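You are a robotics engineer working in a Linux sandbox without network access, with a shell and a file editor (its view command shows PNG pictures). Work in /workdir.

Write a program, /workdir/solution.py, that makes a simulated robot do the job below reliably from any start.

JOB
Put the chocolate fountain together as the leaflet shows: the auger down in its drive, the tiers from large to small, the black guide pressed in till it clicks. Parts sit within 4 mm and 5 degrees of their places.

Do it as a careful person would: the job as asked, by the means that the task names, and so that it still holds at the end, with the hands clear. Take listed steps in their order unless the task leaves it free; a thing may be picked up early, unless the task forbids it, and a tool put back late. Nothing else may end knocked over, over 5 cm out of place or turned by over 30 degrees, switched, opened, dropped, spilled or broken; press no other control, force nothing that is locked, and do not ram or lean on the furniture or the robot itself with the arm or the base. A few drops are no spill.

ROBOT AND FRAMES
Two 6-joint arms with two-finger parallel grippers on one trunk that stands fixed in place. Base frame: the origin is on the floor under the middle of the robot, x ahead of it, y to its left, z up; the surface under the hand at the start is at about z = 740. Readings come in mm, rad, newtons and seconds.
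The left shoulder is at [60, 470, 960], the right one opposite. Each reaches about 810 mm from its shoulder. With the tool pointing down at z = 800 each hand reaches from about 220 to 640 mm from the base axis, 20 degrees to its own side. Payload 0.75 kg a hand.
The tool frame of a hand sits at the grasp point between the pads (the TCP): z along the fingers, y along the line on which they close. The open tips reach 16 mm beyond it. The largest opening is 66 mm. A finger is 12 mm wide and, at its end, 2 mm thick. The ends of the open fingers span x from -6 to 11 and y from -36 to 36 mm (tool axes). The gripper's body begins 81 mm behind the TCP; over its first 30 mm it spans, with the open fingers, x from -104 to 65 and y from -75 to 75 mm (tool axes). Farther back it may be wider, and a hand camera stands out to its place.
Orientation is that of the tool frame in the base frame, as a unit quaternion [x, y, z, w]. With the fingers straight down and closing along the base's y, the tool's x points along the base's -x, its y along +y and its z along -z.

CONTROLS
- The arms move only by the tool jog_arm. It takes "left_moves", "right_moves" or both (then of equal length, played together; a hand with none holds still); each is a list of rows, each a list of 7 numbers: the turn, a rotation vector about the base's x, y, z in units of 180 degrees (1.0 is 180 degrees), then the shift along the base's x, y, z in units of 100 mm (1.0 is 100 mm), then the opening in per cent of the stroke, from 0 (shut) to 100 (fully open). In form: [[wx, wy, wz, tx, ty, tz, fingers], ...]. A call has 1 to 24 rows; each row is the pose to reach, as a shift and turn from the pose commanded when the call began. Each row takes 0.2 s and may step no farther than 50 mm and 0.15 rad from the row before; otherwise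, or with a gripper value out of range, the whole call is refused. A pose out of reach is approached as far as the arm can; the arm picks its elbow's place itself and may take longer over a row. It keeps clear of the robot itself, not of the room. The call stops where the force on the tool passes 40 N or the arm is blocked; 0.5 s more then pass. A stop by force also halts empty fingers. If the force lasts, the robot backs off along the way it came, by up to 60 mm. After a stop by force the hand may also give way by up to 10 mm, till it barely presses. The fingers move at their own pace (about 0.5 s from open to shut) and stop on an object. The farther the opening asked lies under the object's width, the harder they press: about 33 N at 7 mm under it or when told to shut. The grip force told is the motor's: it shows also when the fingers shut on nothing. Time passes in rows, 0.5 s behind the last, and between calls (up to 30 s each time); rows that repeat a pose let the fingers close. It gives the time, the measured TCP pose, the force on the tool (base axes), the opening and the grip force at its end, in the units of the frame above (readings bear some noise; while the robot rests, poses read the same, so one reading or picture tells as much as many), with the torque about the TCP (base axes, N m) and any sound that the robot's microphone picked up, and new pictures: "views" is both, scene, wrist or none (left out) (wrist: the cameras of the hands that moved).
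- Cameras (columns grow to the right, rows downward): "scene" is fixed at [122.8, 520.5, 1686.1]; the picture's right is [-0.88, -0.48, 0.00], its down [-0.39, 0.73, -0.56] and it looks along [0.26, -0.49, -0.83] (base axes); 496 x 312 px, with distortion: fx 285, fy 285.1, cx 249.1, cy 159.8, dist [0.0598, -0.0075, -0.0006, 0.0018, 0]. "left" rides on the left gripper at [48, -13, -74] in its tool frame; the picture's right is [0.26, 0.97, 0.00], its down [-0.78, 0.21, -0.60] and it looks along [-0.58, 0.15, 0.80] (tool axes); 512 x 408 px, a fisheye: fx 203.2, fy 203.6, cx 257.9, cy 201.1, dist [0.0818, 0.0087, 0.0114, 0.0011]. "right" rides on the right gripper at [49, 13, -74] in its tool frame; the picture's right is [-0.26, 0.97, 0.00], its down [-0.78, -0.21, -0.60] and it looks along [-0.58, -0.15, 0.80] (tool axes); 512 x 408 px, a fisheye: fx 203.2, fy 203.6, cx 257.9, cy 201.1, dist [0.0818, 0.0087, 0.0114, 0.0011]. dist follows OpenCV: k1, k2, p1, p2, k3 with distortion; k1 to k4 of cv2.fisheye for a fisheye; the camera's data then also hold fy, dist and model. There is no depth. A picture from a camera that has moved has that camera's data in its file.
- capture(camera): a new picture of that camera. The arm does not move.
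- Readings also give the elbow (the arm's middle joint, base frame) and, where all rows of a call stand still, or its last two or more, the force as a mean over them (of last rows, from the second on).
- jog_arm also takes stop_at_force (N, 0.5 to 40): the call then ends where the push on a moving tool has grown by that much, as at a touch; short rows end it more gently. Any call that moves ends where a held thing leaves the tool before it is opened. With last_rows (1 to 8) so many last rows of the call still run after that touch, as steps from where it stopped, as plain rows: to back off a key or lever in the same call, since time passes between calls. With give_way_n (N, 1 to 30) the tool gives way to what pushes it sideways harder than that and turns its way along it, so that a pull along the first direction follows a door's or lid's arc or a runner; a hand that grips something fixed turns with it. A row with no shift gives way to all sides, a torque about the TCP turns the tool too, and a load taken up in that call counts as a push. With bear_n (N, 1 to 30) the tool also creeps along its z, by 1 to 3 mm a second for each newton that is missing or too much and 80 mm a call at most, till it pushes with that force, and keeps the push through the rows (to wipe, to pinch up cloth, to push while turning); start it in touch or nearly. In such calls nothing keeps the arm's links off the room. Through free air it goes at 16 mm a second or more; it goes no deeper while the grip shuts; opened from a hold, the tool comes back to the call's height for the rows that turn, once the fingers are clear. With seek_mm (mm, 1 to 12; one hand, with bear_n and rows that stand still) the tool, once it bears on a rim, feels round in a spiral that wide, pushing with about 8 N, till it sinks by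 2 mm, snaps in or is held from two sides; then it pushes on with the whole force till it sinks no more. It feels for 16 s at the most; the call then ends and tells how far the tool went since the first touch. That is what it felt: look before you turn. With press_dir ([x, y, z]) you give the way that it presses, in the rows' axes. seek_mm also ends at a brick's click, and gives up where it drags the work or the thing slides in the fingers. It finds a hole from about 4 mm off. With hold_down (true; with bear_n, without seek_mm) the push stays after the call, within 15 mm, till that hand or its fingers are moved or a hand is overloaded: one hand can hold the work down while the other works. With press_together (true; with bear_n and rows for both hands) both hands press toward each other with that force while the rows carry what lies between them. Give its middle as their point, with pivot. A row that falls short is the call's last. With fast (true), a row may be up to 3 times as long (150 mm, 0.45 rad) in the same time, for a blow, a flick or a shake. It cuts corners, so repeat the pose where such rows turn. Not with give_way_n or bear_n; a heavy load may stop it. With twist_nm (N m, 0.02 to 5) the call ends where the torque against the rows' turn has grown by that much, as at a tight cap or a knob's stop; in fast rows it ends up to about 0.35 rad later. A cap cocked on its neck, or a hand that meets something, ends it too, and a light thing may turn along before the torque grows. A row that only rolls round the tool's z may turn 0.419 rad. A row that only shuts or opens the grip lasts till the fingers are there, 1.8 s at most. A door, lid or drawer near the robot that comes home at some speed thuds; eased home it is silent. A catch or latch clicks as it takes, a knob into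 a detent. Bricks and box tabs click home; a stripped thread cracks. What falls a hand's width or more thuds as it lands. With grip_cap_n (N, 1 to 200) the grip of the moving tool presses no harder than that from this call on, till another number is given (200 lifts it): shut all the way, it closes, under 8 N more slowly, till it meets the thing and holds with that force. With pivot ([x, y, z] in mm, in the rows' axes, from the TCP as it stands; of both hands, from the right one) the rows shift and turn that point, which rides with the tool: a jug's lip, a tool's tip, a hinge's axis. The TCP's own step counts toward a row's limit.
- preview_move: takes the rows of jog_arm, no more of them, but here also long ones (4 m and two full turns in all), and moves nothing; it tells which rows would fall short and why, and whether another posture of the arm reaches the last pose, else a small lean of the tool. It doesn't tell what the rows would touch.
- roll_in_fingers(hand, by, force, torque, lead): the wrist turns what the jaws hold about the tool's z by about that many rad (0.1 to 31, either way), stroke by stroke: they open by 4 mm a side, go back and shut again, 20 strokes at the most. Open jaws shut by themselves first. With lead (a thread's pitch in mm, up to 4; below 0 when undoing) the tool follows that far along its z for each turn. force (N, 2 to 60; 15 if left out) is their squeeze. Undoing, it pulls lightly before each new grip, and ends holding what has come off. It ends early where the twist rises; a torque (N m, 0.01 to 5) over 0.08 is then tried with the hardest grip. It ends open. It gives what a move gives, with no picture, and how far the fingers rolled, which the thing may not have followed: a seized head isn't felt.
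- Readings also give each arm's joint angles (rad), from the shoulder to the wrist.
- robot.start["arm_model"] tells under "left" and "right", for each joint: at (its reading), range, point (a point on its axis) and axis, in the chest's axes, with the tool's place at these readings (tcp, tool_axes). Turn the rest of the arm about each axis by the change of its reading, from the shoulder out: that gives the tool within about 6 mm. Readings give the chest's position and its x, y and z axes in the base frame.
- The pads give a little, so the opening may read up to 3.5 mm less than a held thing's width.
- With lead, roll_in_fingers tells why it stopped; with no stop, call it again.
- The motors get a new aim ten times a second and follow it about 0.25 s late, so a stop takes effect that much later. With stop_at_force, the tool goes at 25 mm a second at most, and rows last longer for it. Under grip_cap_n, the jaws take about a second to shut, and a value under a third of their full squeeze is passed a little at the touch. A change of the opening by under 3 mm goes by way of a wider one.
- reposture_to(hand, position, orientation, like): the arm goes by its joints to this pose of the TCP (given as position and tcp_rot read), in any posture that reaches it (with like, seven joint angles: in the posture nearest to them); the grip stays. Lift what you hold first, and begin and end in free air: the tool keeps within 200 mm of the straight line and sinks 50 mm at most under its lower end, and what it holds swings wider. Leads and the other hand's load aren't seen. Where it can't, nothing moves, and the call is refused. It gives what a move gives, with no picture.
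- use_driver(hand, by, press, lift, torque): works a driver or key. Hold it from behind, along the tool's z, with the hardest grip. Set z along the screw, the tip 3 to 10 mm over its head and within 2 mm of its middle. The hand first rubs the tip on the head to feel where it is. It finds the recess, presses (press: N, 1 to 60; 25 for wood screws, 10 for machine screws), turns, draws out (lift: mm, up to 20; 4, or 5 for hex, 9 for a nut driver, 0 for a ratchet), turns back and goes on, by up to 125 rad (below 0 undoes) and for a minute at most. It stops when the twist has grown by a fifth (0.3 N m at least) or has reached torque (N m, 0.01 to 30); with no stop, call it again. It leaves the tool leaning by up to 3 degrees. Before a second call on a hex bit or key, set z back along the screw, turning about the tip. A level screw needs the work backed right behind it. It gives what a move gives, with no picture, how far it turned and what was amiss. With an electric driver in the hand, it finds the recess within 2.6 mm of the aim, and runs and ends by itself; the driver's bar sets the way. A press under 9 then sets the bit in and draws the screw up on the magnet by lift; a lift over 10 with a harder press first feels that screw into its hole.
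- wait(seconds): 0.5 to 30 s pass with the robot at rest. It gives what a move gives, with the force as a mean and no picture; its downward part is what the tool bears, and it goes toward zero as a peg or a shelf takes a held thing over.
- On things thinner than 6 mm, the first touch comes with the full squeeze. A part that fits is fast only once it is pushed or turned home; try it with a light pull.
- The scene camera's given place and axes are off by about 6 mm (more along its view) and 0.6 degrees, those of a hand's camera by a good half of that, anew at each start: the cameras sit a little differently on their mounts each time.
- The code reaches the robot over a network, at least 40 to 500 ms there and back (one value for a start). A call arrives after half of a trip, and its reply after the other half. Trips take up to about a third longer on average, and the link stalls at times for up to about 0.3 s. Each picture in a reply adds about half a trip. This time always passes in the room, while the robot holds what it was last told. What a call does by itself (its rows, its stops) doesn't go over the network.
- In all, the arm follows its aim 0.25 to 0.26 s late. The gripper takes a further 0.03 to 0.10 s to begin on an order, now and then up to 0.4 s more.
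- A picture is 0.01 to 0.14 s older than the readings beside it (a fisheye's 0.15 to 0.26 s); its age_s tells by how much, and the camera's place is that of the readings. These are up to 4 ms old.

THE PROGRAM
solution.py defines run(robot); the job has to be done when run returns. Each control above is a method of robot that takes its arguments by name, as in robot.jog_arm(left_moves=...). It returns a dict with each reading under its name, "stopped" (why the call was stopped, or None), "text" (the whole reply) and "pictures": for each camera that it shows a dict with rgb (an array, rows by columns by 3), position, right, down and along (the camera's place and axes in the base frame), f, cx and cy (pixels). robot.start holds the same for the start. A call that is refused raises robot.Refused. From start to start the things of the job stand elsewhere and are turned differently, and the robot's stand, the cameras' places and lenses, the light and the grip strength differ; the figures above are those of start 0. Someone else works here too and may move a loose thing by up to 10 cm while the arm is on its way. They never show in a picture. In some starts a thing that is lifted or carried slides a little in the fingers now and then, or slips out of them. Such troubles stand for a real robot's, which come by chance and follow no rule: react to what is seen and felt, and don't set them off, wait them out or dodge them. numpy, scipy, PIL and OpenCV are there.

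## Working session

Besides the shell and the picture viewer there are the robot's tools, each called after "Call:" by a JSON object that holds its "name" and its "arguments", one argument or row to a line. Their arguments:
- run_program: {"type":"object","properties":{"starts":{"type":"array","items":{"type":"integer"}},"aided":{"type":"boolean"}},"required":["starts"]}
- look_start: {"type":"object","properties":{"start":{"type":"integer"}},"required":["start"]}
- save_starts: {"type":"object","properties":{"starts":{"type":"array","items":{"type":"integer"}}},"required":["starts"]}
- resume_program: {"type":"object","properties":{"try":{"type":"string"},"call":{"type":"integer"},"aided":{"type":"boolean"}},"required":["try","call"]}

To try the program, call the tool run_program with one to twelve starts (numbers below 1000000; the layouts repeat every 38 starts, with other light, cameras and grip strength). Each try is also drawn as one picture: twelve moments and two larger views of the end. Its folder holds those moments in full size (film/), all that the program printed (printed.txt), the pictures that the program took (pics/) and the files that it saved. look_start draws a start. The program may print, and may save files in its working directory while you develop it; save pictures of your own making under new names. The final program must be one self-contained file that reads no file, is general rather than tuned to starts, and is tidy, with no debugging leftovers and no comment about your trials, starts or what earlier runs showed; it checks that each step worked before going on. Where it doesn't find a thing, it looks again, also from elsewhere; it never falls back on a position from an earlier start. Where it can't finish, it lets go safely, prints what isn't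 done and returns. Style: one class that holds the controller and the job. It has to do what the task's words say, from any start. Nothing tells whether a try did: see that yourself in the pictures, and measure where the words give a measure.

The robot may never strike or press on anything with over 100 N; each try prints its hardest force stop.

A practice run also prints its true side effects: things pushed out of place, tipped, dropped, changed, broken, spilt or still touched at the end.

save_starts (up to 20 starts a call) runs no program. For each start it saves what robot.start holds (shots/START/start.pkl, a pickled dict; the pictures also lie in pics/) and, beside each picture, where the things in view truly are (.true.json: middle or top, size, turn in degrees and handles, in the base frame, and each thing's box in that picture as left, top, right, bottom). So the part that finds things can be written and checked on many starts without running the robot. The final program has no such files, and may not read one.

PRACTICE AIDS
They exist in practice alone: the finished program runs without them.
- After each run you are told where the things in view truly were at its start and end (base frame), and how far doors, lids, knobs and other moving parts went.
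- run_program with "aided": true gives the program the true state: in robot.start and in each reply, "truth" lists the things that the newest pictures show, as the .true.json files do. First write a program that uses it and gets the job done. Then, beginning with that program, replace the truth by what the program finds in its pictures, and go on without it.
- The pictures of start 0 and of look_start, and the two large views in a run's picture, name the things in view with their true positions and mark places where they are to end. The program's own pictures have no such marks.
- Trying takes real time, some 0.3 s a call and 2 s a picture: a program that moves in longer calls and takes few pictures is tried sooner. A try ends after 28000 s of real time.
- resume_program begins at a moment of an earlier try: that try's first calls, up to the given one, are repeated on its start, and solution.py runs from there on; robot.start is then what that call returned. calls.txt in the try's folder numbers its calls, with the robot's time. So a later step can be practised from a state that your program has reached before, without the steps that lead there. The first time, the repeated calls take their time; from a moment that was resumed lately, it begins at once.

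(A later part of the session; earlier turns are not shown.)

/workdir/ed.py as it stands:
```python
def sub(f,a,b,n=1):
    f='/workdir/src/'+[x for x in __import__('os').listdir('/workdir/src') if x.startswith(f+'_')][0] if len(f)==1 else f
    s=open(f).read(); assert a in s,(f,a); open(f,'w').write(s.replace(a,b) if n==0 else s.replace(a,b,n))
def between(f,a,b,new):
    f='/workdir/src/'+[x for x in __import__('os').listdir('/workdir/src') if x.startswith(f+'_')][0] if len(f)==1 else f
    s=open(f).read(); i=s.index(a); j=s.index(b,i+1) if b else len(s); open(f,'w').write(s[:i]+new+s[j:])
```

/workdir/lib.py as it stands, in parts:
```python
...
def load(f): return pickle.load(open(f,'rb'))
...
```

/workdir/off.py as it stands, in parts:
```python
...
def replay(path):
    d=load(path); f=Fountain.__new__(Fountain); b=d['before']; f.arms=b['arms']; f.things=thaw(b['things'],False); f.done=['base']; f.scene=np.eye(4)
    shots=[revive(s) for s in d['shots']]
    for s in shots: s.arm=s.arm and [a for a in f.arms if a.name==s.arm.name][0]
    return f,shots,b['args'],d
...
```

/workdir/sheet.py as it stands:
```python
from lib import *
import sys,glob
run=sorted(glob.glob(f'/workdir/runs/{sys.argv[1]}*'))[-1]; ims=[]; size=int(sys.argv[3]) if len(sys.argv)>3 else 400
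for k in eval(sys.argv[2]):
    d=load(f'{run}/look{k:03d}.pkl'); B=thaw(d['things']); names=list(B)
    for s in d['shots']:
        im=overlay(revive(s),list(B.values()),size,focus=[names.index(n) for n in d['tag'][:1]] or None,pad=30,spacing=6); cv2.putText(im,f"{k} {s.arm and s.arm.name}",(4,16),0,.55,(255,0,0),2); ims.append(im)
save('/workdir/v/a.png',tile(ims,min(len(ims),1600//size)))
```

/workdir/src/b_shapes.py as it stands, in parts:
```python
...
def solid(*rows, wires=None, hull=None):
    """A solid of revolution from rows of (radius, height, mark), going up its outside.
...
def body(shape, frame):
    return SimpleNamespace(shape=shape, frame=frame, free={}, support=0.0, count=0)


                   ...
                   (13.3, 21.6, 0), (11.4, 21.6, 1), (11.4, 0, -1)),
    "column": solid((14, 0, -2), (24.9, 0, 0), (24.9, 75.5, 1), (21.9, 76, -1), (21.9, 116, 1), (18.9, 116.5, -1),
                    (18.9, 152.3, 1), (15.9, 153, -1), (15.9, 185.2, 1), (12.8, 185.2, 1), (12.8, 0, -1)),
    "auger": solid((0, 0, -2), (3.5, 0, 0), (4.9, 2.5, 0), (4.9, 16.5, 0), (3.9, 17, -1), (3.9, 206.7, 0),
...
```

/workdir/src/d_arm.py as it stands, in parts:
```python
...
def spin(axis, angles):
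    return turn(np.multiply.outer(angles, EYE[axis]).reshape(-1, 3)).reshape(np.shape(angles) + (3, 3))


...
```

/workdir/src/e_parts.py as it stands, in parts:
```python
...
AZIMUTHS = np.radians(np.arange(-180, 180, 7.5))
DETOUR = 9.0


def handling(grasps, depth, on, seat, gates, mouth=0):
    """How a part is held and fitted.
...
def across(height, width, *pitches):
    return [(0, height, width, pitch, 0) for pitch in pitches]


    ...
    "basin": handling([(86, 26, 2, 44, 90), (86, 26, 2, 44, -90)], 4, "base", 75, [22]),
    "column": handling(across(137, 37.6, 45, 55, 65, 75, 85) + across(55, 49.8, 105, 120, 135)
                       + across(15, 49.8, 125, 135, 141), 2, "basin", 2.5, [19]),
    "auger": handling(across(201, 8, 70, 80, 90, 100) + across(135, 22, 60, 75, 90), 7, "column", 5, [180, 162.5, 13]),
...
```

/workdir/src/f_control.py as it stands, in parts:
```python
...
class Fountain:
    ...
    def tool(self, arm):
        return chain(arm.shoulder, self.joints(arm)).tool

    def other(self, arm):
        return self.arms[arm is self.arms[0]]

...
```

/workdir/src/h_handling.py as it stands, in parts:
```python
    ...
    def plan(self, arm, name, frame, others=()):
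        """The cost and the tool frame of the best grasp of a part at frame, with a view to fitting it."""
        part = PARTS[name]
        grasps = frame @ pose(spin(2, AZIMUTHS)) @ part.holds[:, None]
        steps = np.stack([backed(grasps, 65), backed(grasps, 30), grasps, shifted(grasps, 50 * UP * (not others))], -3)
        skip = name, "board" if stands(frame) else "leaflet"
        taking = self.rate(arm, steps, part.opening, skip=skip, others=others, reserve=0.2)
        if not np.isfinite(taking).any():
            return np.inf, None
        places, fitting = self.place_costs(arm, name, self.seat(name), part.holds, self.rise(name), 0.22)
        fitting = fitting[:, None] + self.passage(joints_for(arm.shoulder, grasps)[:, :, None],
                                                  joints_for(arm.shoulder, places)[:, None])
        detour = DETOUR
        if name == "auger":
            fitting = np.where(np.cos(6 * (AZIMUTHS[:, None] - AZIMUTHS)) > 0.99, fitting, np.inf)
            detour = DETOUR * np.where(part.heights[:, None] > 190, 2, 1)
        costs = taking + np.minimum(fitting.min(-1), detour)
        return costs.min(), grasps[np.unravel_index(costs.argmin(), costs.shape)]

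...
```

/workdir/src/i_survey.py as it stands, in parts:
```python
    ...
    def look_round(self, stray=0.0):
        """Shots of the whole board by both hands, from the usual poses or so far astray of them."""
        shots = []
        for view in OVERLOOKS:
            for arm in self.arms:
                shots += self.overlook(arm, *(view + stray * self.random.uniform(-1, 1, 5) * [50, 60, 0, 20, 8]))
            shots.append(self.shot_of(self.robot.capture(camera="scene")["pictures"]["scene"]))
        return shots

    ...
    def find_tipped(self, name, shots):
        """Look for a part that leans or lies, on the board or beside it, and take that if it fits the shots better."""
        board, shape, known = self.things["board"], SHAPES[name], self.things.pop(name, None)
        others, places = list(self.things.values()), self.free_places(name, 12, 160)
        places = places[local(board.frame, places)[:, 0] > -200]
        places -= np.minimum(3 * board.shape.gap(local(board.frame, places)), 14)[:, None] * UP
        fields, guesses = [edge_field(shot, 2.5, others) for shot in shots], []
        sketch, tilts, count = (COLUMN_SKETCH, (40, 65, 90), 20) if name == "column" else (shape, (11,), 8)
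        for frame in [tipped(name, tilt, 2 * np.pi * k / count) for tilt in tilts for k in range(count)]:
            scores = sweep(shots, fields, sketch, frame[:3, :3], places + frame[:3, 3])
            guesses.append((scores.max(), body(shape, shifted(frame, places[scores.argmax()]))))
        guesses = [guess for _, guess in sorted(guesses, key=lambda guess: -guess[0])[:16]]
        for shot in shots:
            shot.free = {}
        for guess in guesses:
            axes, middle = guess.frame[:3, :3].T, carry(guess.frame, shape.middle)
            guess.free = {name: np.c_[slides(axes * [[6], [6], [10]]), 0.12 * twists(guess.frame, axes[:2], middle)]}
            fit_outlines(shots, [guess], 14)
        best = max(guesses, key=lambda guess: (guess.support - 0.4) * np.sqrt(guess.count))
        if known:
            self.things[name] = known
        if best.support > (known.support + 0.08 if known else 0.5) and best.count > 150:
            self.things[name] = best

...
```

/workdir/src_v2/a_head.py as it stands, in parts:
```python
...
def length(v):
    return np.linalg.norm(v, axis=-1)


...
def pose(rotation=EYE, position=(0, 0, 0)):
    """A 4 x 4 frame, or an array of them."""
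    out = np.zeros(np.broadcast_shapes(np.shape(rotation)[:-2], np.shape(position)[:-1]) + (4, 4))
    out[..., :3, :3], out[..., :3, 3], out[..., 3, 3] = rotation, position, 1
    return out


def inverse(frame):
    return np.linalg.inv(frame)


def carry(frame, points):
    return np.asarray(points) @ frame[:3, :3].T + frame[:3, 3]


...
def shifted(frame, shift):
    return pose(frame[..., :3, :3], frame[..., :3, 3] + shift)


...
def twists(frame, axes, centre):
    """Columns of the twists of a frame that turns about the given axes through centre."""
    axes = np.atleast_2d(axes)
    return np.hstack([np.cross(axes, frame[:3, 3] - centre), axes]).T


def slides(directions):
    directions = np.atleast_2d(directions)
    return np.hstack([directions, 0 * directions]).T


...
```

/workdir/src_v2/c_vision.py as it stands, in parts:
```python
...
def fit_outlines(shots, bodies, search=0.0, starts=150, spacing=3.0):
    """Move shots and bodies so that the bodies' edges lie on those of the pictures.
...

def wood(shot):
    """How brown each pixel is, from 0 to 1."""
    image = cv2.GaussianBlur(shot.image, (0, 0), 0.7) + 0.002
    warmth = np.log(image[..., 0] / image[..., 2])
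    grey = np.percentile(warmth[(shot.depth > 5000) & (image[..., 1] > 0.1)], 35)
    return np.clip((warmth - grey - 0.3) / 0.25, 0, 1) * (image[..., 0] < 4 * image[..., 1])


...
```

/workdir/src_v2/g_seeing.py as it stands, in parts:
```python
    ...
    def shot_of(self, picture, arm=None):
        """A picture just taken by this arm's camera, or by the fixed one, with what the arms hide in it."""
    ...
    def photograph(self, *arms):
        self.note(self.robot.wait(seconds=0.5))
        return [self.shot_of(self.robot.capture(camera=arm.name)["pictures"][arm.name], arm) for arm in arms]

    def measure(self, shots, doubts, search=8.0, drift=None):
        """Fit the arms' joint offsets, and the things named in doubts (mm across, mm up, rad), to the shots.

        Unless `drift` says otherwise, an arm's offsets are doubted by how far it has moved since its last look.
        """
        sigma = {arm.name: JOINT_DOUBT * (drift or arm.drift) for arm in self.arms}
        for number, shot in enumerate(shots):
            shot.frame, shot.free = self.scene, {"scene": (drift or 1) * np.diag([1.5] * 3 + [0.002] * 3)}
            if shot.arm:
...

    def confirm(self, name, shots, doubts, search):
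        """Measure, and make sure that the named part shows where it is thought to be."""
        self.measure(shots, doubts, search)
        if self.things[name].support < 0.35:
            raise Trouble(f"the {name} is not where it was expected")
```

```bash
cd /workdir && for s in 7 34; do echo == $s; sed -n '/SEATED basin/,$p' runs/031_start$s/log.txt | grep -v "^  look.*board" | cut -c1-210 | head -70; done; for s in 45 72; do echo == $s; sed -n '/SEATED basin/,/SEATED column/p' runs/031_start$s/log.txt | cut -c1-200| grep -v -e '->' ; done
```

```text
== 7
SEATED basin {'centre': [546.0, 43.0, 848.0], 'tilt': 0, 'foot_top_z': [829.0, 867.0], 'yaw': 61.0}
mark basin 113
wall 314 cpu 92
pick #113  column right pitch 57 az 11 at [ 654.3 -128.1  756.4]
  look 33 column 0.71/238 d[-1.3 -1.2  2.2] tilt[43.8 -0.9]
  look 34 column 0.73/276 d[-0.3 -0.2  0.4] tilt[43.8 -0.9]
  look 35 column 0.80/294 d[-0.6 -0.8  0.2] tilt[44. -1.]
  look 36 column 0.78/294 d[-0.1 -0.1  0.1] tilt[44.5 -0.6]
pass_on #129  right
  look 37 column 0.71/294 d[-1.1 -1.5 -1.1] tilt[ 9.6 55.8]
pick #132  column left pitch 38 az -83 at [ 314.6  -79.  1002.2]
  look 38 column 0.77/596 d[-0.5 -0.1 -0.3] tilt[ 9.4 55.9]
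  look 39 column 0.80/604 d[ 0.  -0.   0.3] tilt[ 9.5 55.8]
let_go #146  column 47.7
  look 40 column 0.23/400 d[-4.7  1.2  9.8] tilt[10.5 56.1]
TROUBLE column the column is not where it was expected
recover column 150
  look 41 column 0.25/385 d[-19.8   3.4  -2.2] tilt[18.8 53.6]
fit #154  column left width 37.0
  watch True [-165.8  -80.6   82. ]
  look 42 column 0.23/565 d[ 4.5  8.1 -0.6] tilt[-2.3 -3. ] basin 0.65/498 d[0.3 1.3 0. ] tilt[0. 0.]
TROUBLE column the column is not where it was expected
recover column 160
  look 43 column 0.22/395 d[10.2  7.7  0.8] tilt[-5.8 -5.4]
fit #164  column left width 37.0
  watch True [-160.4  -67.1   75.7]
  look 44 column 0.26/504 d[ 4.2 19.8 -0.6] tilt[-2.3 -7.1] basin 0.67/496 d[ 0.  -0.1 -0. ] tilt[0. 0.]
TROUBLE column the column is not where it was expected
recover column 169
  look 45 column 0.22/401 d[13.9  3.5  1.3] tilt[-6.6 -7.8]
fit #173  column left width 37.0
  watch True [-177.3  -42.4   89.6]
  look 46 column 0.24/508 d[ 5.2 17.6  0.3] tilt[-2.6 -7.1] basin 0.65/533 d[-0.3 -0.1 -0. ] tilt[0. 0.]
TROUBLE column the column is not where it was expected
recover column 178
  look 47 column 0.26/377 d[-3.6  2.6 -0.2] tilt[-1.1 -8.2]
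fit #182  column left width 37.0
  watch True [-167.2  -38.4   75.4]
  look 48 column 0.29/552 d[ 8.8 -5.3 -1. ] tilt[-2.2 -0.4] basin 0.67/460 d[-0.4  0.2  0. ] tilt[0. 0.]
TROUBLE column the column is not where it was expected
recover column 187
  look 49 column 0.27/356 d[-7.8 16.2  0.5] tilt[ 1.1 -6.7]
fit #191  column left width 37.0
  watch True [-167.6   -3.    78.8]
  look 50 column 0.24/492 d[-1.7  6.6  1.6] tilt[ 1.2 -4.1] basin 0.59/391 d[-0.  -0.2 -0. ] tilt[0. 0.]
TROUBLE column the column is not where it was expected
recover column 196
  look 51 column 0.23/341 d[-1.2 -3.6 -3.2] tilt[ 2.1 -4.2]
fit #200  column left width 37.0
  watch True [-156.3  -22.1   72.1]
  look 52 column 0.26/587 d[ 9.  -5.  -1.5] tilt[-3.4  1.3] basin 0.68/440 d[0.  0.2 0. ] tilt[0. 0.]
TROUBLE column the column is not where it was expected
TROUBLE column FAILED
mark fail 205
  look 53 column 0.18/334 d[ 2.4 -0.4  1.2] tilt[-0.2 -0.4]
  [210 jog_arm t=410.1] None {'heard': 'thud'}
== 34
SEATED basin {'centre': [562.0, 33.0, 848.0], 'tilt': 0, 'foot_top_z': [829.0, 867.0], 'yaw': -82.0}
mark basin 106
wall 295 cpu 91
pick #106  column right pitch 45 az -2 at [ 682.6 -191.9  764.4]
  look 34 column 0.52/136 d[-0.7 -0.4 -0.4] tilt[56.5 -9.5]
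  look 35 column 0.61/132 d[-0.1 -0.1  0.1] tilt[56.5 -9.6]
  look 36 column 0.58/100 d[ 2.1 -1.2  5. ] tilt[56.4 -9.9]
  look 37 column 0.29/97 d[-0.9 -0.9 -2.2] tilt[56.5 -8.7]
TROUBLE column the column is not where it was expected
recover column 126
  look 38 column 0.31/97 d[-0.3 -0.4 -0.2] tilt[56.5 -8.6]
pass_on #129  right
  look 39 column 0.11/91 d[ 0.3 -1.1 -0.1] tilt[39.5 40.5]
TROUBLE column the column is not where it was expected
recover column 132
  look 40 column 0.44/104 d[ 2.6 -4.3 -5.8] tilt[31.8 47.2]
pass_on #135  right
  look 41 column 0.50/121 d[ 1.7 -2.2 -0.9] tilt[39.5 40.7]
pick #138  column left pitch 49 az -84 at [ 356.2   31.  1002.7]
  look 42 column 0.36/370 d[ 0.8  1.2 -0. ] tilt[39.4 40.9]
  look 43 column 0.36/421 d[-0.9 -1.5 -0. ] tilt[39.5 40.9]
TROUBLE column the fingers closed to 0 mm on the column
recover column 149
  look 44 column 0.48/120 d[-0.3 -0.2 -0.1] tilt[39.4 40.8]
pass_on #155  right
  look 45 column 0.46/119 d[0.  0.2 0.1] tilt[39.4 40.5]
pick #158  column left pitch 48 az -83 at [ 354.6   34.1 1004.9]
  look 46 column 0.37/368 d[ 0.3  0.7 -0.1] tilt[39.3 40.7]
  look 47 column 0.35/423 d[-0.3 -0.8  0.4] tilt[39.5 40.4]
TROUBLE column the column is not where it was expected
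recover column 167
  look 48 column 0.48/116 d[ 0.7  0.8 -0.1] tilt[39.5 40.4]
pass_on #171  right
  look 49 column 0.46/118 d[-0.1 -0.2  0.1] tilt[39.1 40.8]
pick #174  column left pitch 48 az -83 at [ 354.3   34.6 1002.2]
  look 50 column 0.36/364 d[-0.1 -0.1  0.1] tilt[38.5 41.5]
  look 51 column 0.35/425 d[-0.5 -1.  -0.1] tilt[39. 41.]
TROUBLE column the column is not where it was expected
recover column 183
  look 52 column 0.45/113 d[2.3 2.8 0.4] tilt[39.3 40.6]
pass_on #187  right
  look 53 column 0.47/110 d[0.3 0.2 0.1] tilt[39.4 40.5]
pick #190  column left pitch 48 az -83 at [ 354.9   34.9 1004.8]
  look 54 column 0.37/362 d[ 0.4  0.8 -0. ] tilt[39.3 40.6]
  look 55 column 0.35/417 d[-0.7 -1.2  0.3] tilt[39.3 40.6]
TROUBLE column the fingers closed to 0 mm on the column
recover column 202
  look 56 column 0.48/115 d[ 0.2  0.1 -0.3] tilt[39.2 40.7]
pass_on #208  right
  look 57 column 0.47/112 d[0.2 0.4 0. ] tilt[39.3 40.6]
pick #211  column left pitch 48 az -83 at [ 355.2   33.8 1004. ]
  look 58 column 0.36/364 d[-0.1 -0.1  0. ] tilt[39. 41.]
  look 59 column 0.35/418 d[-0.9 -1.8  0.1] tilt[39.1 40.9]
TROUBLE column the column is not where it was expected
TROUBLE column FAILED
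mark fail 219
  look 60 column 0.23/119 d[-0.6 -1.3 -1.3] tilt[ 1.6 57.3]
  [225 jog_arm t=439.9] None {'heard': 'thud, thud'}
== 45
SEATED basin {'centre': [547.0, 44.0, 848.0], 'tilt': 0, 'foot_top_z': [829.0, 867.0], 'yaw': 83.0}
mark basin 181
wall 568 cpu 240
pick #181  column right pitch 55 az 11 at [ 649.1 -129.   760.3]
  look 66 column 0.60/239 d[ 1.  -0.5  0.7] tilt[44.  -0.9]
  look 67 column 0.58/281 d[-0.3 -0.4  0.6] tilt[44.  -0.7]
  look 68 column 0.63/300 d[ 0.  -0.1 -0.7] tilt[44.5 -0.9]
  look 69 column 0.73/300 d[ 0.1 -1.1 -1.3] tilt[44.6 -1.1]
pass_on #198  right
  look 70 column 0.67/300 d[-0.9  0.2 -0.3] tilt[29.2 29.6]
pick #201  column left pitch 42 az -68 at [290.9  47.4 960.4]
  look 71 column 0.73/582 d[-0.5  1.1 -0.9] tilt[29.1 29.7]
  look 72 column 0.73/590 d[-0.2  0.1  0. ] tilt[29.1 29.8]
let_go #213  column 47.9
  look 73 column 0.81/379 d[ 1.4  0.7 -1.8] tilt[28.4 30.4]
fit #217  column left width 36.9
  watch True [-156.2  -92.    79.6]
  look 74 column 0.77/509 d[-0.4 -2.2 -1.3] tilt[0.3 0.1] basin 0.57/436 d[-0.6  2.   0. ] tilt[0. 0.]
thread #222  19
  look 75 column 0.78/544 d[-0.2 -0.2 -0.2] tilt[0.2 0.2] basin 0.64/422 d[-0.3  0.2  0. ] tilt[0. 0.]
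  look 76 column 0.77/540 d[ 0.2  0.7 -0.2] tilt[-0.3  0.1] basin 0.63/446 d[-0.   0.6  0. ] tilt[0. 0.]
let_go #240  column 36.9
  look 77 column 0.75/520 d[ 0.9 -0.5 -1.1] tilt[0.  0.1]
  INSPECT column True [ 0.5  0.9 -1.1] tilt 0.1 sup 0.75/520
SEATED column {'centre': [547.0, 44.0, 924.0], 'tilt': 0, 'foot_top_z': [832.0, 1017.0], 'yaw': -164.0}
== 72
SEATED basin {'centre': [562.0, 33.0, 848.0], 'tilt': 0, 'foot_top_z': [829.0, 867.0], 'yaw': -82.0}
mark basin 110
wall 329 cpu 102
pick #110  column right pitch 45 az -2 at [ 683.2 -190.8  762.4]
  look 36 column 0.55/139 d[ 0.  -0.  -0.3] tilt[56.5 -9.7]
  look 37 column 0.60/143 d[-0.  -0.3  0.5] tilt[56.5 -9.6]
  look 38 column 0.86/132 d[-0.1  0.1 -0. ] tilt[ 56.4 -10. ]
  look 39 column 0.88/132 d[ 0.3 -2.2 -1.2] tilt[ 56.2 -10.8]
pass_on #130  right
  look 40 column 0.86/134 d[-1.1  0.1 -0.9] tilt[39.6 40.5]
pick #133  column left pitch 49 az -84 at [ 353.4   32.5 1001. ]
  look 41 column 0.68/435 d[-0.7 -0.2 -0.1] tilt[38.5 41.4]
  look 42 column 0.74/427 d[-0.2 -0.2 -0. ] tilt[38.3 41.5]
let_go #144  column 48.8
  look 43 column 0.67/352 d[-0.2  0.5 -0.7] tilt[38.2 41.5]
fit #148  column left width 36.8
  watch True [-168.6  -76.6   79.8]
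  look 44 column 0.70/560 d[-0.7 -1.5 -0.1] tilt[0.2 0.3] basin 0.60/486 d[0.  0.9 0. ] tilt[0. 0.]
thread #153  19
  look 45 column 0.74/576 d[-0.6 -0.4 -0.7] tilt[0.2 0.2] basin 0.64/464 d[0.4 0.4 0.1] tilt[0. 0.]
  look 46 column 0.76/557 d[ 0.  -0.8 -0. ] tilt[0.1 0.3] basin 0.69/508 d[-0.5  0.2  0.1] tilt[0. 0.]
let_go #170  column 36.8
  look 47 column 0.73/507 d[ 0.9 -0.2 -1.4] tilt[0.  0.3]
  INSPECT column True [ 0.2  0.9 -1.4] tilt 0.3 sup 0.73/507
SEATED column {'centre': [562.0, 33.0, 924.0], 'tilt': 0, 'foot_top_z': [832.0, 1017.0], 'yaw': 4.0}
```

```bash
cd /workdir && python sheet.py 031_start7 "[37,39,40,41,42]" 400 && cp v/a.png v/b.png && python sheet.py 031_start34 "[35,36,37,38,39,41,43]" 400
```

```text
(no output)
```

View /workdir/v/b.png

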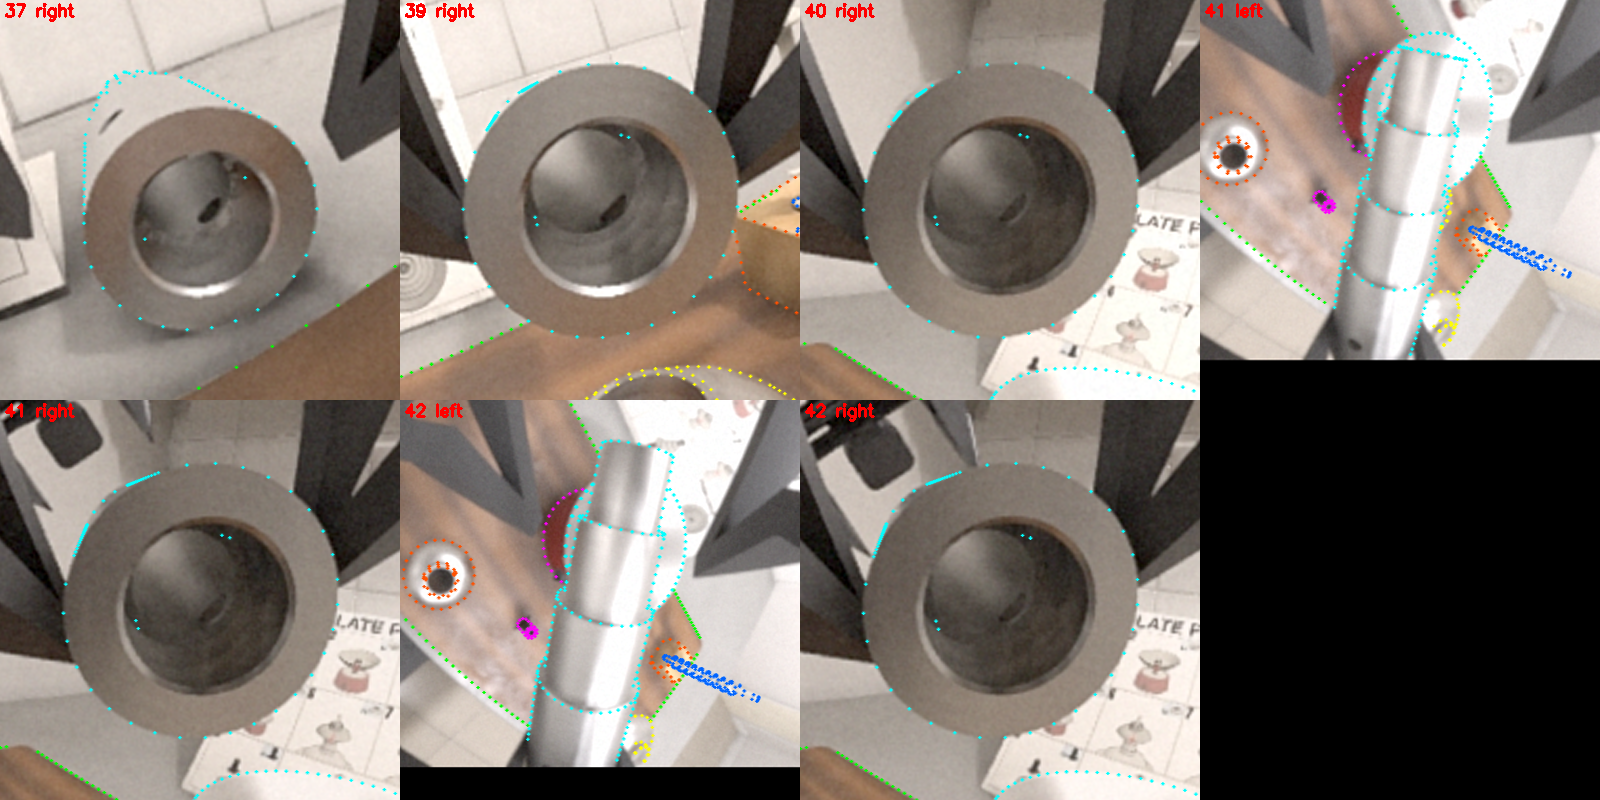

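View /workdir/v/a.png

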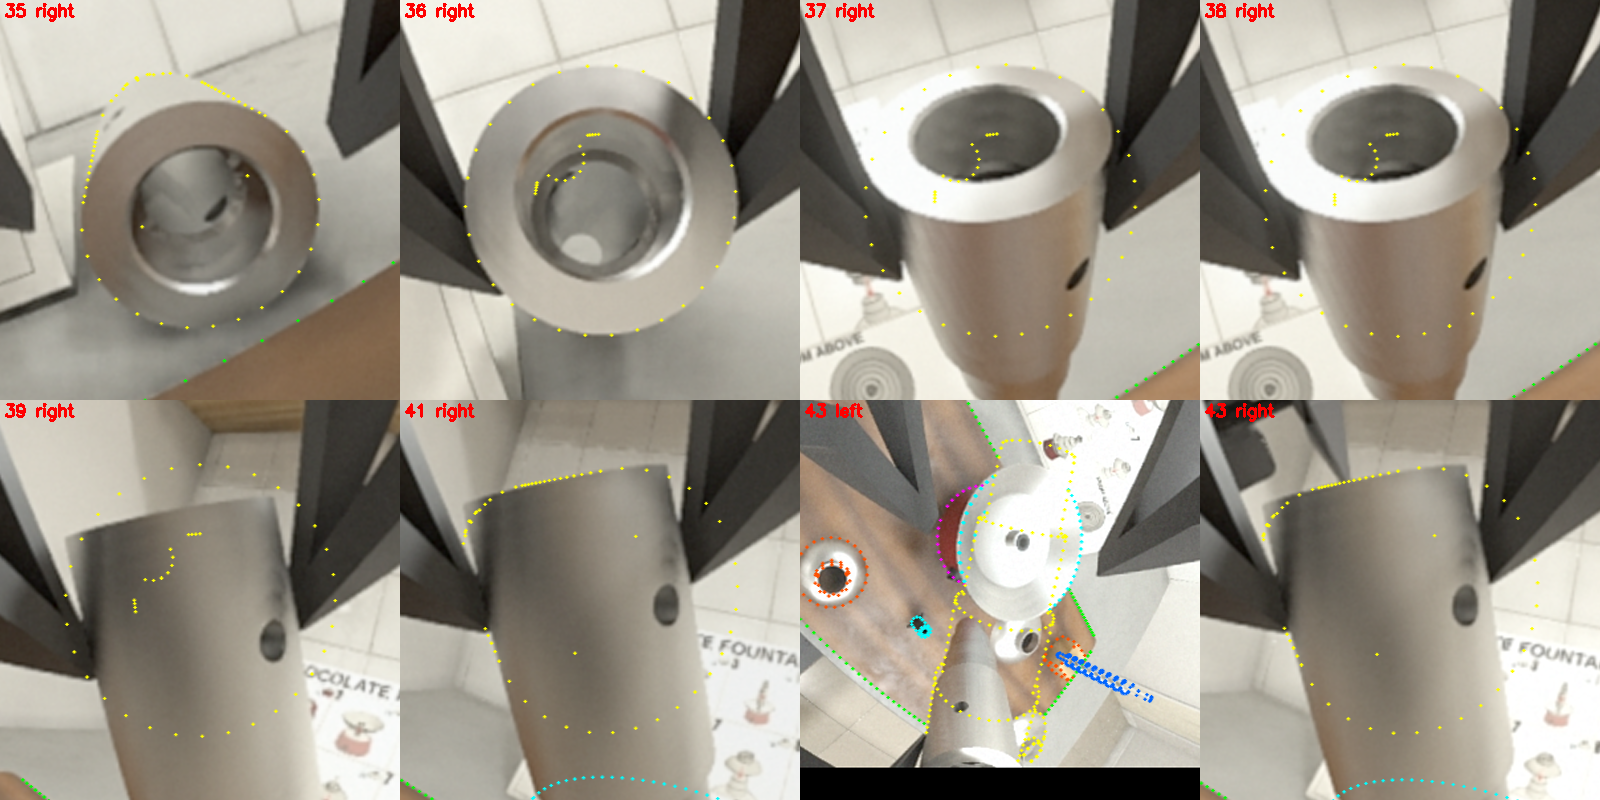

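```bash
cd /workdir && sed -i "s|run=sorted(glob.glob(f'/workdir/runs/{sys.argv\[1\]}\*'))\[-1\]|run=sorted(glob.glob(f'/workdir/runs/{sys.argv[1]}*'))[0]|" sheet.py && python sheet.py 031_start7 "[37,39,40,41,42]" 400; python - <<'E'
import sys; sys.path.insert(0,'/workdir')
from lib import *
for r,ks in (('031_start7',range(35,46)),('031_start34',range(35,44)),('031_start72',range(37,45)),('031_start45',range(67,75))):
    for k in ks:
        d=load(f'/workdir/runs/{r}/look{k:03d}.pkl'); t=d['truth'].get('column'); print(r,k,t['centre'],t['tilt'],'est',carry(d['things']['column'][1],SHAPES['column'].middle),'%.0f'%np.degrees(np.arccos(d['things']['column'][1][2,2])),[a.force for a in d['arms']],[a.width for a in d['arms']])
print(t)
E
```

```text
031_start7 35 [719.0, -135.0, 864.0] 50 est [ 721.3 -131.9  865.2] 50 [array([ 0.5, -0.9,  0.9]), array([ 4.2,  3.4, -4.3])] [18.2, 47.7]
031_start7 36 [637.0, -133.0, 1016.0] 51 est [ 639.7 -129.1 1017.6] 51 [array([0.7, 0.4, 0.1]), array([ 2.8,  3.3, -2. ])] [18.2, 47.7]
031_start7 37 [329.0, 8.0, 1015.0] 81 est [ 330.1   11.2 1016.1] 81 [array([ 0.6,  0. , -0.3]), array([ 1. ,  4.5, -1.7])] [18.2, 47.7]
031_start7 38 [328.0, 7.0, 1016.0] 81 est [ 329.1   10.7 1016. ] 81 [array([-1. ,  1.4, -1.7]), array([ 0.2,  3. , -1.6])] [65.6, 47.7]
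031_start7 39 [328.0, 7.0, 1016.0] 81 est [ 329.    10.6 1016.8] 81 [array([ 1.4, -1.9,  0.7]), array([ 0.1,  2. , -1.2])] [65.6, 47.7]
031_start7 40 [342.0, 33.0, 986.0] 17 est [ 327.1   11.4 1022. ] 85 [array([ 0.2, -0.2, -0.6]), array([-0.8,  1.4, -0.7])] [37.0, 65.8]
031_start7 41 [342.0, 34.0, 985.0] 17 est [ 320.4   11.2 1022.2] 83 [array([0.9, 0.5, 0.1]), array([ 1.1,  0.6, -1.8])] [37.0, 65.8]
031_start7 42 [566.0, 2.0, 1003.0] 76 est [547.9  49.4 975.3] 4 [array([-2.3,  0.7, -2.6]), array([-0.5, -1. , -0.1])] [37.0, 65.8]
031_start7 43 [566.0, 2.0, 1003.0] 76 est [552.7  53.7 975.3] 8 [array([-1.3,  0.6, -1.7]), array([-1.2, -0.2, -1.8])] [37.0, 65.8]
031_start7 44 [564.0, -1.0, 1007.0] 78 est [547.3  56.2 975.2] 8 [array([-5.2,  2.2, -2.8]), array([-0.9,  1.2,  0.2])] [37.0, 65.8]
031_start7 45 [564.0, -2.0, 1008.0] 78 est [554.9  58.2 977. ] 10 [array([-2.6,  1. , -2.8]), array([-1.4, -0.7, -0.2])] [37.0, 65.8]
031_start34 35 [777.0, -201.0, 765.0] 90 est [ 773.  -206.9  765.2] 90 [array([1.2, 0.6, 0. ]), array([0.5, 0.2, 0. ])] [18.3, 66.0]
031_start34 36 [774.0, -200.0, 786.0] 110 est [ 774.1 -210.5  813.4] 92 [array([ 0.4, -0.5, -0.3]), array([ 6.2,  5. , -3.4])] [18.3, 48.8]
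031_start34 37 [573.0, -163.0, 888.0] 145 est [ 595.9 -179.3  944.9] 93 [array([ 0.5,  0.1, -0.4]), array([ 3.3,  3.5, -2. ])] [18.3, 48.8]
031_start34 38 [573.0, -163.0, 888.0] 145 est [ 595.3 -179.6  944.9] 93 [array([ 0.6, -0.2,  0. ]), array([ 1.5,  1.7, -2.9])] [18.3, 48.8]
031_start34 39 [409.0, 37.0, 941.0] 150 est [ 419.2   97.8 1017.4] 81 [array([ 0.3, -1.3,  0.2]), array([-0.4, -0.9, -2.6])] [18.3, 48.8]
031_start34 40 [409.0, 37.0, 941.0] 150 est [ 409.4  104.7 1006.9] 84 [array([ 0.6,  0.2, -0.1]), array([-0.3, -0.3, -2.2])] [18.3, 48.8]
031_start34 41 [406.0, 34.0, 946.0] 152 est [ 420.1   96.8 1015.4] 82 [array([ 0.9, -0.5,  0. ]), array([-1. , -4. , -2.5])] [18.3, 48.8]
031_start34 42 [406.0, 35.0, 947.0] 152 est [ 420.6   98.7 1016.1] 82 [array([-2.9,  0.9, -0.2]), array([-0.3, -2.7, -2.2])] [65.8, 48.8]
031_start34 43 [406.0, 35.0, 947.0] 152 est [ 420.    97.5 1016. ] 82 [array([-2.1,  1.2, -1.3]), array([-0.1, -2.3, -2. ])] [65.8, 48.8]
031_start72 37 [777.0, -201.0, 765.0] 90 est [ 772.5 -206.7  766. ] 90 [array([1.2, 0.1, 0. ]), array([ 1.3,  0.5, -0.6])] [18.1, 66.0]
031_start72 38 [776.0, -203.0, 810.0] 90 est [ 771.  -208.2  809.1] 92 [array([0.3, 0.2, 0.3]), array([-2.1, -1.4, -2.8])] [18.1, 48.8]
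031_start72 39 [577.0, -171.0, 867.0] 91 est [ 573.  -177.4  864.7] 92 [array([ 0. , -0.2,  0.2]), array([ 1.1,  0.9, -3. ])] [18.1, 48.8]
031_start72 40 [418.0, 103.0, 1017.0] 80 est [ 417.3   98.  1015. ] 81 [array([-0.6, -0.3, -1.6]), array([-1.2, -3.9, -2.4])] [18.1, 48.8]
031_start72 41 [418.0, 104.0, 1019.0] 80 est [ 415.   100.1 1017.4] 80 [array([-3.1,  0.7, -1.7]), array([-0.7, -2. , -2.7])] [66.0, 48.8]
031_start72 42 [418.0, 104.0, 1019.0] 80 est [ 414.5  100.5 1018.2] 80 [array([ 0.2, -0.2,  0.7]), array([-0.4, -0.8, -1.7])] [66.0, 48.8]
031_start72 43 [418.0, 105.0, 1019.0] 80 est [ 414.7  101.3 1017.3] 80 [array([-0.4,  0.8, -0.1]), array([ 1.2,  1. , -1.5])] [36.8, 65.8]
031_start72 44 [560.0, 32.0, 976.0] 0 est [557.2  27.1 974.8] 0 [array([ 3.1, -0.8, -1.3]), array([-3. , -3. , -0.5])] [36.8, 65.8]
031_start45 67 [720.0, -134.0, 818.0] 50 est [ 720.9 -130.1  818.8] 50 [array([ 0.8, -0.1, -0.7]), array([-0.8, -0.3,  0.6])] [18.3, 66.0]
031_start45 68 [719.0, -136.0, 860.0] 51 est [ 719.8 -131.6  860.3] 51 [array([-0.1,  0.7, -0.1]), array([-0.9, -1.5, -3.4])] [18.3, 47.9]
031_start45 69 [598.0, -134.0, 935.0] 51 est [ 599.1 -131.3  934.8] 51 [array([ 0.6, -0.8,  0.6]), array([ 0.2,  0.7, -3. ])] [18.3, 47.9]
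031_start45 70 [338.0, 93.0, 1024.0] 47 est [ 338.1   95.3 1024.1] 47 [array([ 0.1, -0.1, -0.4]), array([-0.2, -2.4, -2.1])] [18.3, 47.9]
031_start45 71 [338.0, 93.0, 1024.0] 47 est [ 337.2   96.8 1023.4] 47 [array([-1.3,  1.3, -0.8]), array([-0.2, -0.8, -1.2])] [66.0, 47.9]
031_start45 72 [338.0, 93.0, 1024.0] 47 est [ 336.8   97.2 1023.2] 47 [array([-0.6,  0.9,  0.1]), array([-0.6, -0.7, -2. ])] [66.0, 47.9]
031_start45 73 [338.0, 94.0, 1022.0] 47 est [ 337.3   98.7 1021.2] 47 [array([-0.2, -0.4, -1.1]), array([0.2, 6.6, 0.2])] [36.9, 65.8]
031_start45 74 [546.0, 40.0, 976.0] 0 est [546.4  44.5 974.7] 0 [array([-1.9,  1.5,  0.6]), array([ 0.5, -0.6, -0.8])] [36.9, 65.8]
{'name': 'fountain column', 'centre': [546.0, 40.0, 976.0], 'size': [50.0, 50.0, 185.0], 'yaw': -165.0, 'tilt': 0, 'foot_top_z': [883.0, 1068.0]}
```

View /workdir/v/a.png

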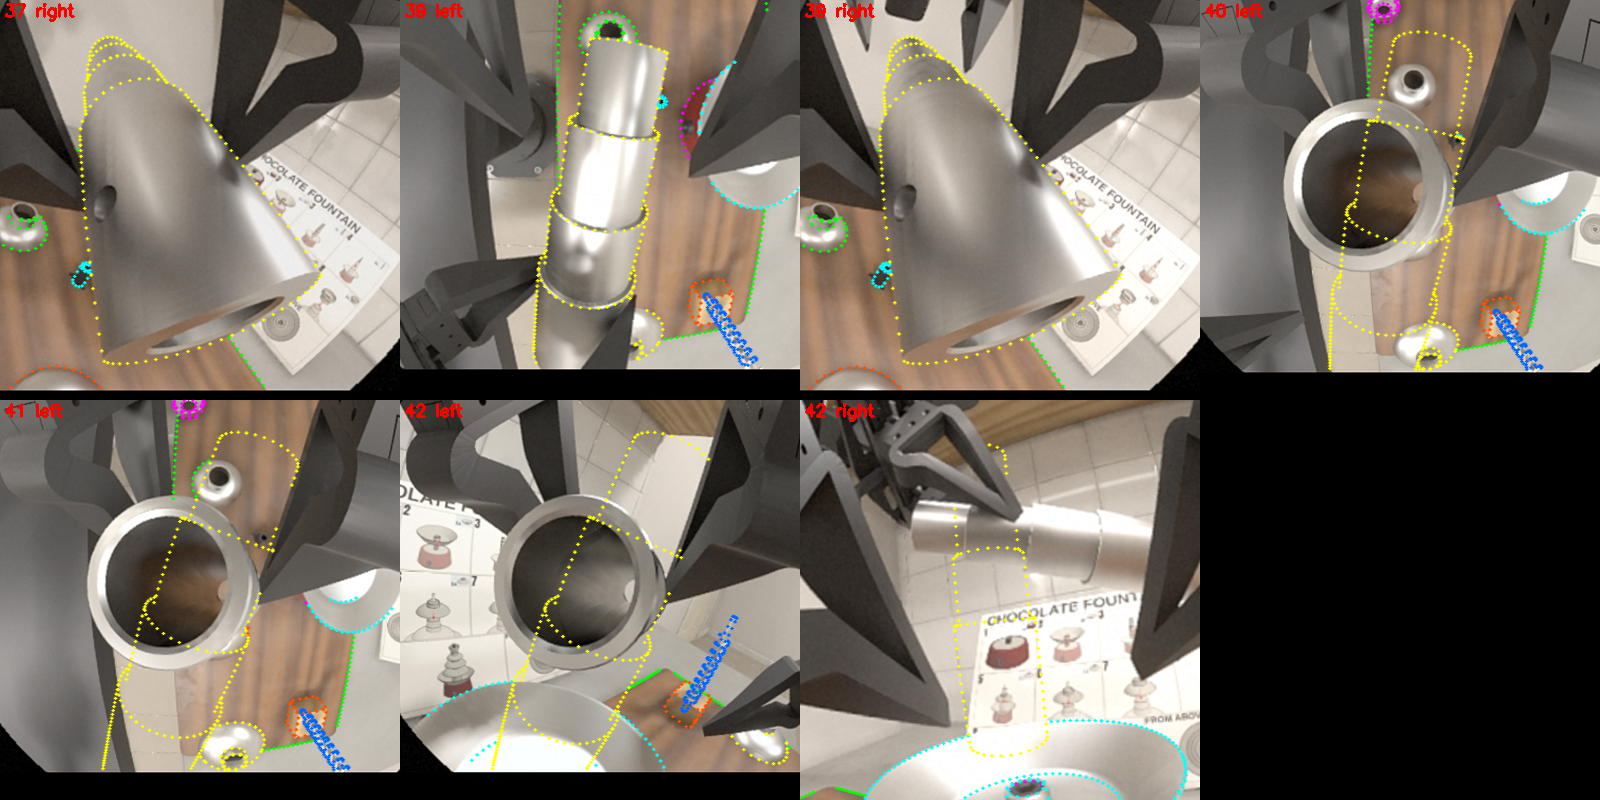

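```bash
cd /workdir && python - <<'E'
from ed import *
sub('b','"column": solid((14, 0, -2), (24.9, 0, 0), (24.9, 75.5, 1), (21.9, 76, -1), (21.9, 116, 1), (18.9, 116.5, -1),\n                    (18.9, 152.3, 1), (15.9, 153, -1), (15.9, 185.2, 1), (12.8, 185.2, 1), (12.8, 0, -1)),',
'"column": solid((12.8, 1, -2), (14, 0, 1), (24.9, 0, 1), (24.9, 75.5, 1), (21.9, 76, -1), (21.9, 116, 1),\n                    (18.9, 116.5, -1), (18.9, 152.3, 1), (15.9, 153, -1), (15.9, 185.2, 1), (12.8, 185.2, 1),\n                    (12.8, 1, -1)),')
sub('e','''handling(across(137, 37.6, 45, 55, 65, 75, 85) + across(55, 49.8, 105, 120, 135)
                       + across(15, 49.8, 125, 135, 141), 2, "basin", 2.5, [19]),''','''handling(across(137, 37.6, 45, 55, 65, 75, 85) + across(94, 43.8, 50, 62, 75, 90)
                       + across(55, 49.8, 105, 120, 135) + across(15, 49.8, 125, 135, 141), 2, "basin", 2.5, [19]),''')
sub('e','DETOUR = 9.0\n','DETOUR = 9.0\nCOLUMN_BALANCE = 69.0\n')
sub('h','''        costs = taking + np''','''        if name == "column":
            lever = np.abs(part.heights - COLUMN_BALANCE) * length(frame[:2, 2])
            taking += (lever / 5 - part.heights / 50)[:, None]
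        costs = taking + np''')
sub('c','''def wood(shot):''','''def best_guess(shots, shape, frames, doubts, search):
    """The body that fits the shots best, of those fitted from these frames with doubts (mm across, mm along, rad)."""
    (across, along, lean), guesses = doubts, [body(shape, frame) for frame in frames]
    for shot in shots:
        shot.free = {}
    for guess in guesses:
        axes, middle = guess.frame[:3, :3].T, carry(guess.frame, shape.middle)
        guess.free = {0: np.c_[slides(axes) * [across, across, along], lean * twists(guess.frame, axes[:2], middle)]}
        fit_outlines(shots, [guess], search)
    return max(guesses, key=lambda guess: (guess.support - 0.4) * np.sqrt(guess.count))


def wood(shot):''')
between('i','            guesses.append((scores.max(), body','        if known:\n','''            guesses.append((scores.max(), shifted(frame, places[scores.argmax()])))
        frames = [frame for _, frame in sorted(guesses, key=lambda guess: -guess[0])[:16]]
        best = best_guess(shots, shape, frames, (6, 10, 0.12), 14)
''')
sub('g','''    def confirm(''','''    def follow(self, arm, doubts, search):
        """Measure the part in a hand; where that leaves doubt, find how far it has swung between the fingers."""
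        name, shots = arm.held, self.photograph(arm)
        thing, pinch = self.things[name], pose(EYE, PARTS[name].pinch)
        slanted = name == "column" and (self.tool(arm) @ arm.grip)[2, 2] < 0.95
        if not slanted:
            self.measure(shots, {name: doubts}, search)
        if slanted or thing.support < 0.4:
            shots += self.photograph(self.other(arm)) + [self.overview()]
            swings = pose(spin(1, np.radians(np.arange(-96, 97, 6))))
            frames = self.tool(arm) @ pinch @ swings @ inverse(pinch) @ arm.grip
            arm.grip = inverse(self.tool(arm)) @ best_guess(shots, thing.shape, frames, (1.5, 2, 0.03), 16).frame
            self.confirm(name, shots, {name: (1, 1, 0.02)}, 6)

    def confirm(''')
sub('g','''    def measure(''','''    def overview(self):
        return self.shot_of(self.robot.capture(camera="scene")["pictures"]["scene"])

    def measure(''')
sub('i','''shots.append(self.shot_of(self.robot.capture(camera="scene")["pictures"]["scene"]))''','shots.append(self.overview())')
E
cat > e13.py <<'E'
from off import *
import sys
for r,ks in (('031_start7',(35,36,37,40,41)),('031_start34',(36,37,39,41)),('031_start72',(38,39,40,43)),('031_start45',(68,70,73))):
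    for k in ks:
        f,shots,args,d=replay(f'runs/{r}/look{k:03d}.pkl'); arm=[a for a in f.arms if a.held][0]; pinch=pose(EYE,PARTS['column'].pinch); t0=time.time()
        for s in shots: s.frame=f.tool(s.arm)@s.arm.mount
        if (r,k) in (('031_start7',41),('031_start34',41)): arm.grip=g0
        g0=arm.grip
        frames=f.tool(arm)@pinch@pose(spin(1,np.radians(np.arange(-96,97,6))))@inverse(pinch)@arm.grip
        b=best_guess(shots,SHAPES['column'],frames,(1.5,2,.03),16); t=d['truth']['column']
        print(r,k,t['centre'],t['tilt'],carry(b.frame,b.shape.middle),'%.0f'%np.degrees(np.arccos(b.frame[2,2])),'%.2f/%d'%(b.support,b.count),round(time.time()-t0))
E
python e13.py
```

```text
031_start7 35 [719.0, -135.0, 864.0] 50 [ 721.2 -132.   865.2] 50 0.74/376 1
031_start7 36 [637.0, -133.0, 1016.0] 51 [ 639.6 -129.1 1017.6] 51 0.72/377 1
031_start7 37 [329.0, 8.0, 1015.0] 81 [ 330.8   12.5 1018.2] 81 0.68/377 1
031_start7 40 [342.0, 33.0, 986.0] 17 [347.5  50.1 984.2] 14 0.54/160 1
031_start7 41 [342.0, 34.0, 985.0] 17 [345.7  54.5 982.3] 15 0.49/178 1
031_start34 36 [774.0, -200.0, 786.0] 110 [ 762.7 -204.9  776.7] 118 0.70/175 1
031_start34 37 [573.0, -163.0, 888.0] 145 [ 568.7 -167.3  888.5] 145 0.71/262 1
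031_start34 39 [409.0, 37.0, 941.0] 150 [407.   33.2 941.9] 149 0.79/225 1
031_start34 41 [406.0, 34.0, 946.0] 152 [403.7  30.7 946.3] 151 0.84/218 1
031_start72 38 [776.0, -203.0, 810.0] 90 [ 770.8 -209.5  807.4] 92 0.75/173 1
031_start72 39 [577.0, -171.0, 867.0] 91 [ 572.7 -174.9  864.5] 93 0.77/173 1
031_start72 40 [418.0, 103.0, 1017.0] 80 [ 417.1   97.  1020.6] 78 0.60/180 1
031_start72 43 [418.0, 105.0, 1019.0] 80 [ 414.5  101.4 1017.7] 80 0.68/351 1
031_start45 68 [719.0, -136.0, 860.0] 51 [ 719.5 -131.5  860.3] 51 0.59/384 1
031_start45 70 [338.0, 93.0, 1024.0] 47 [ 338.7   95.1 1024.7] 46 0.64/384 1
031_start45 73 [338.0, 94.0, 1022.0] 47 [ 337.1   98.2 1021.7] 47 0.81/378 1
```

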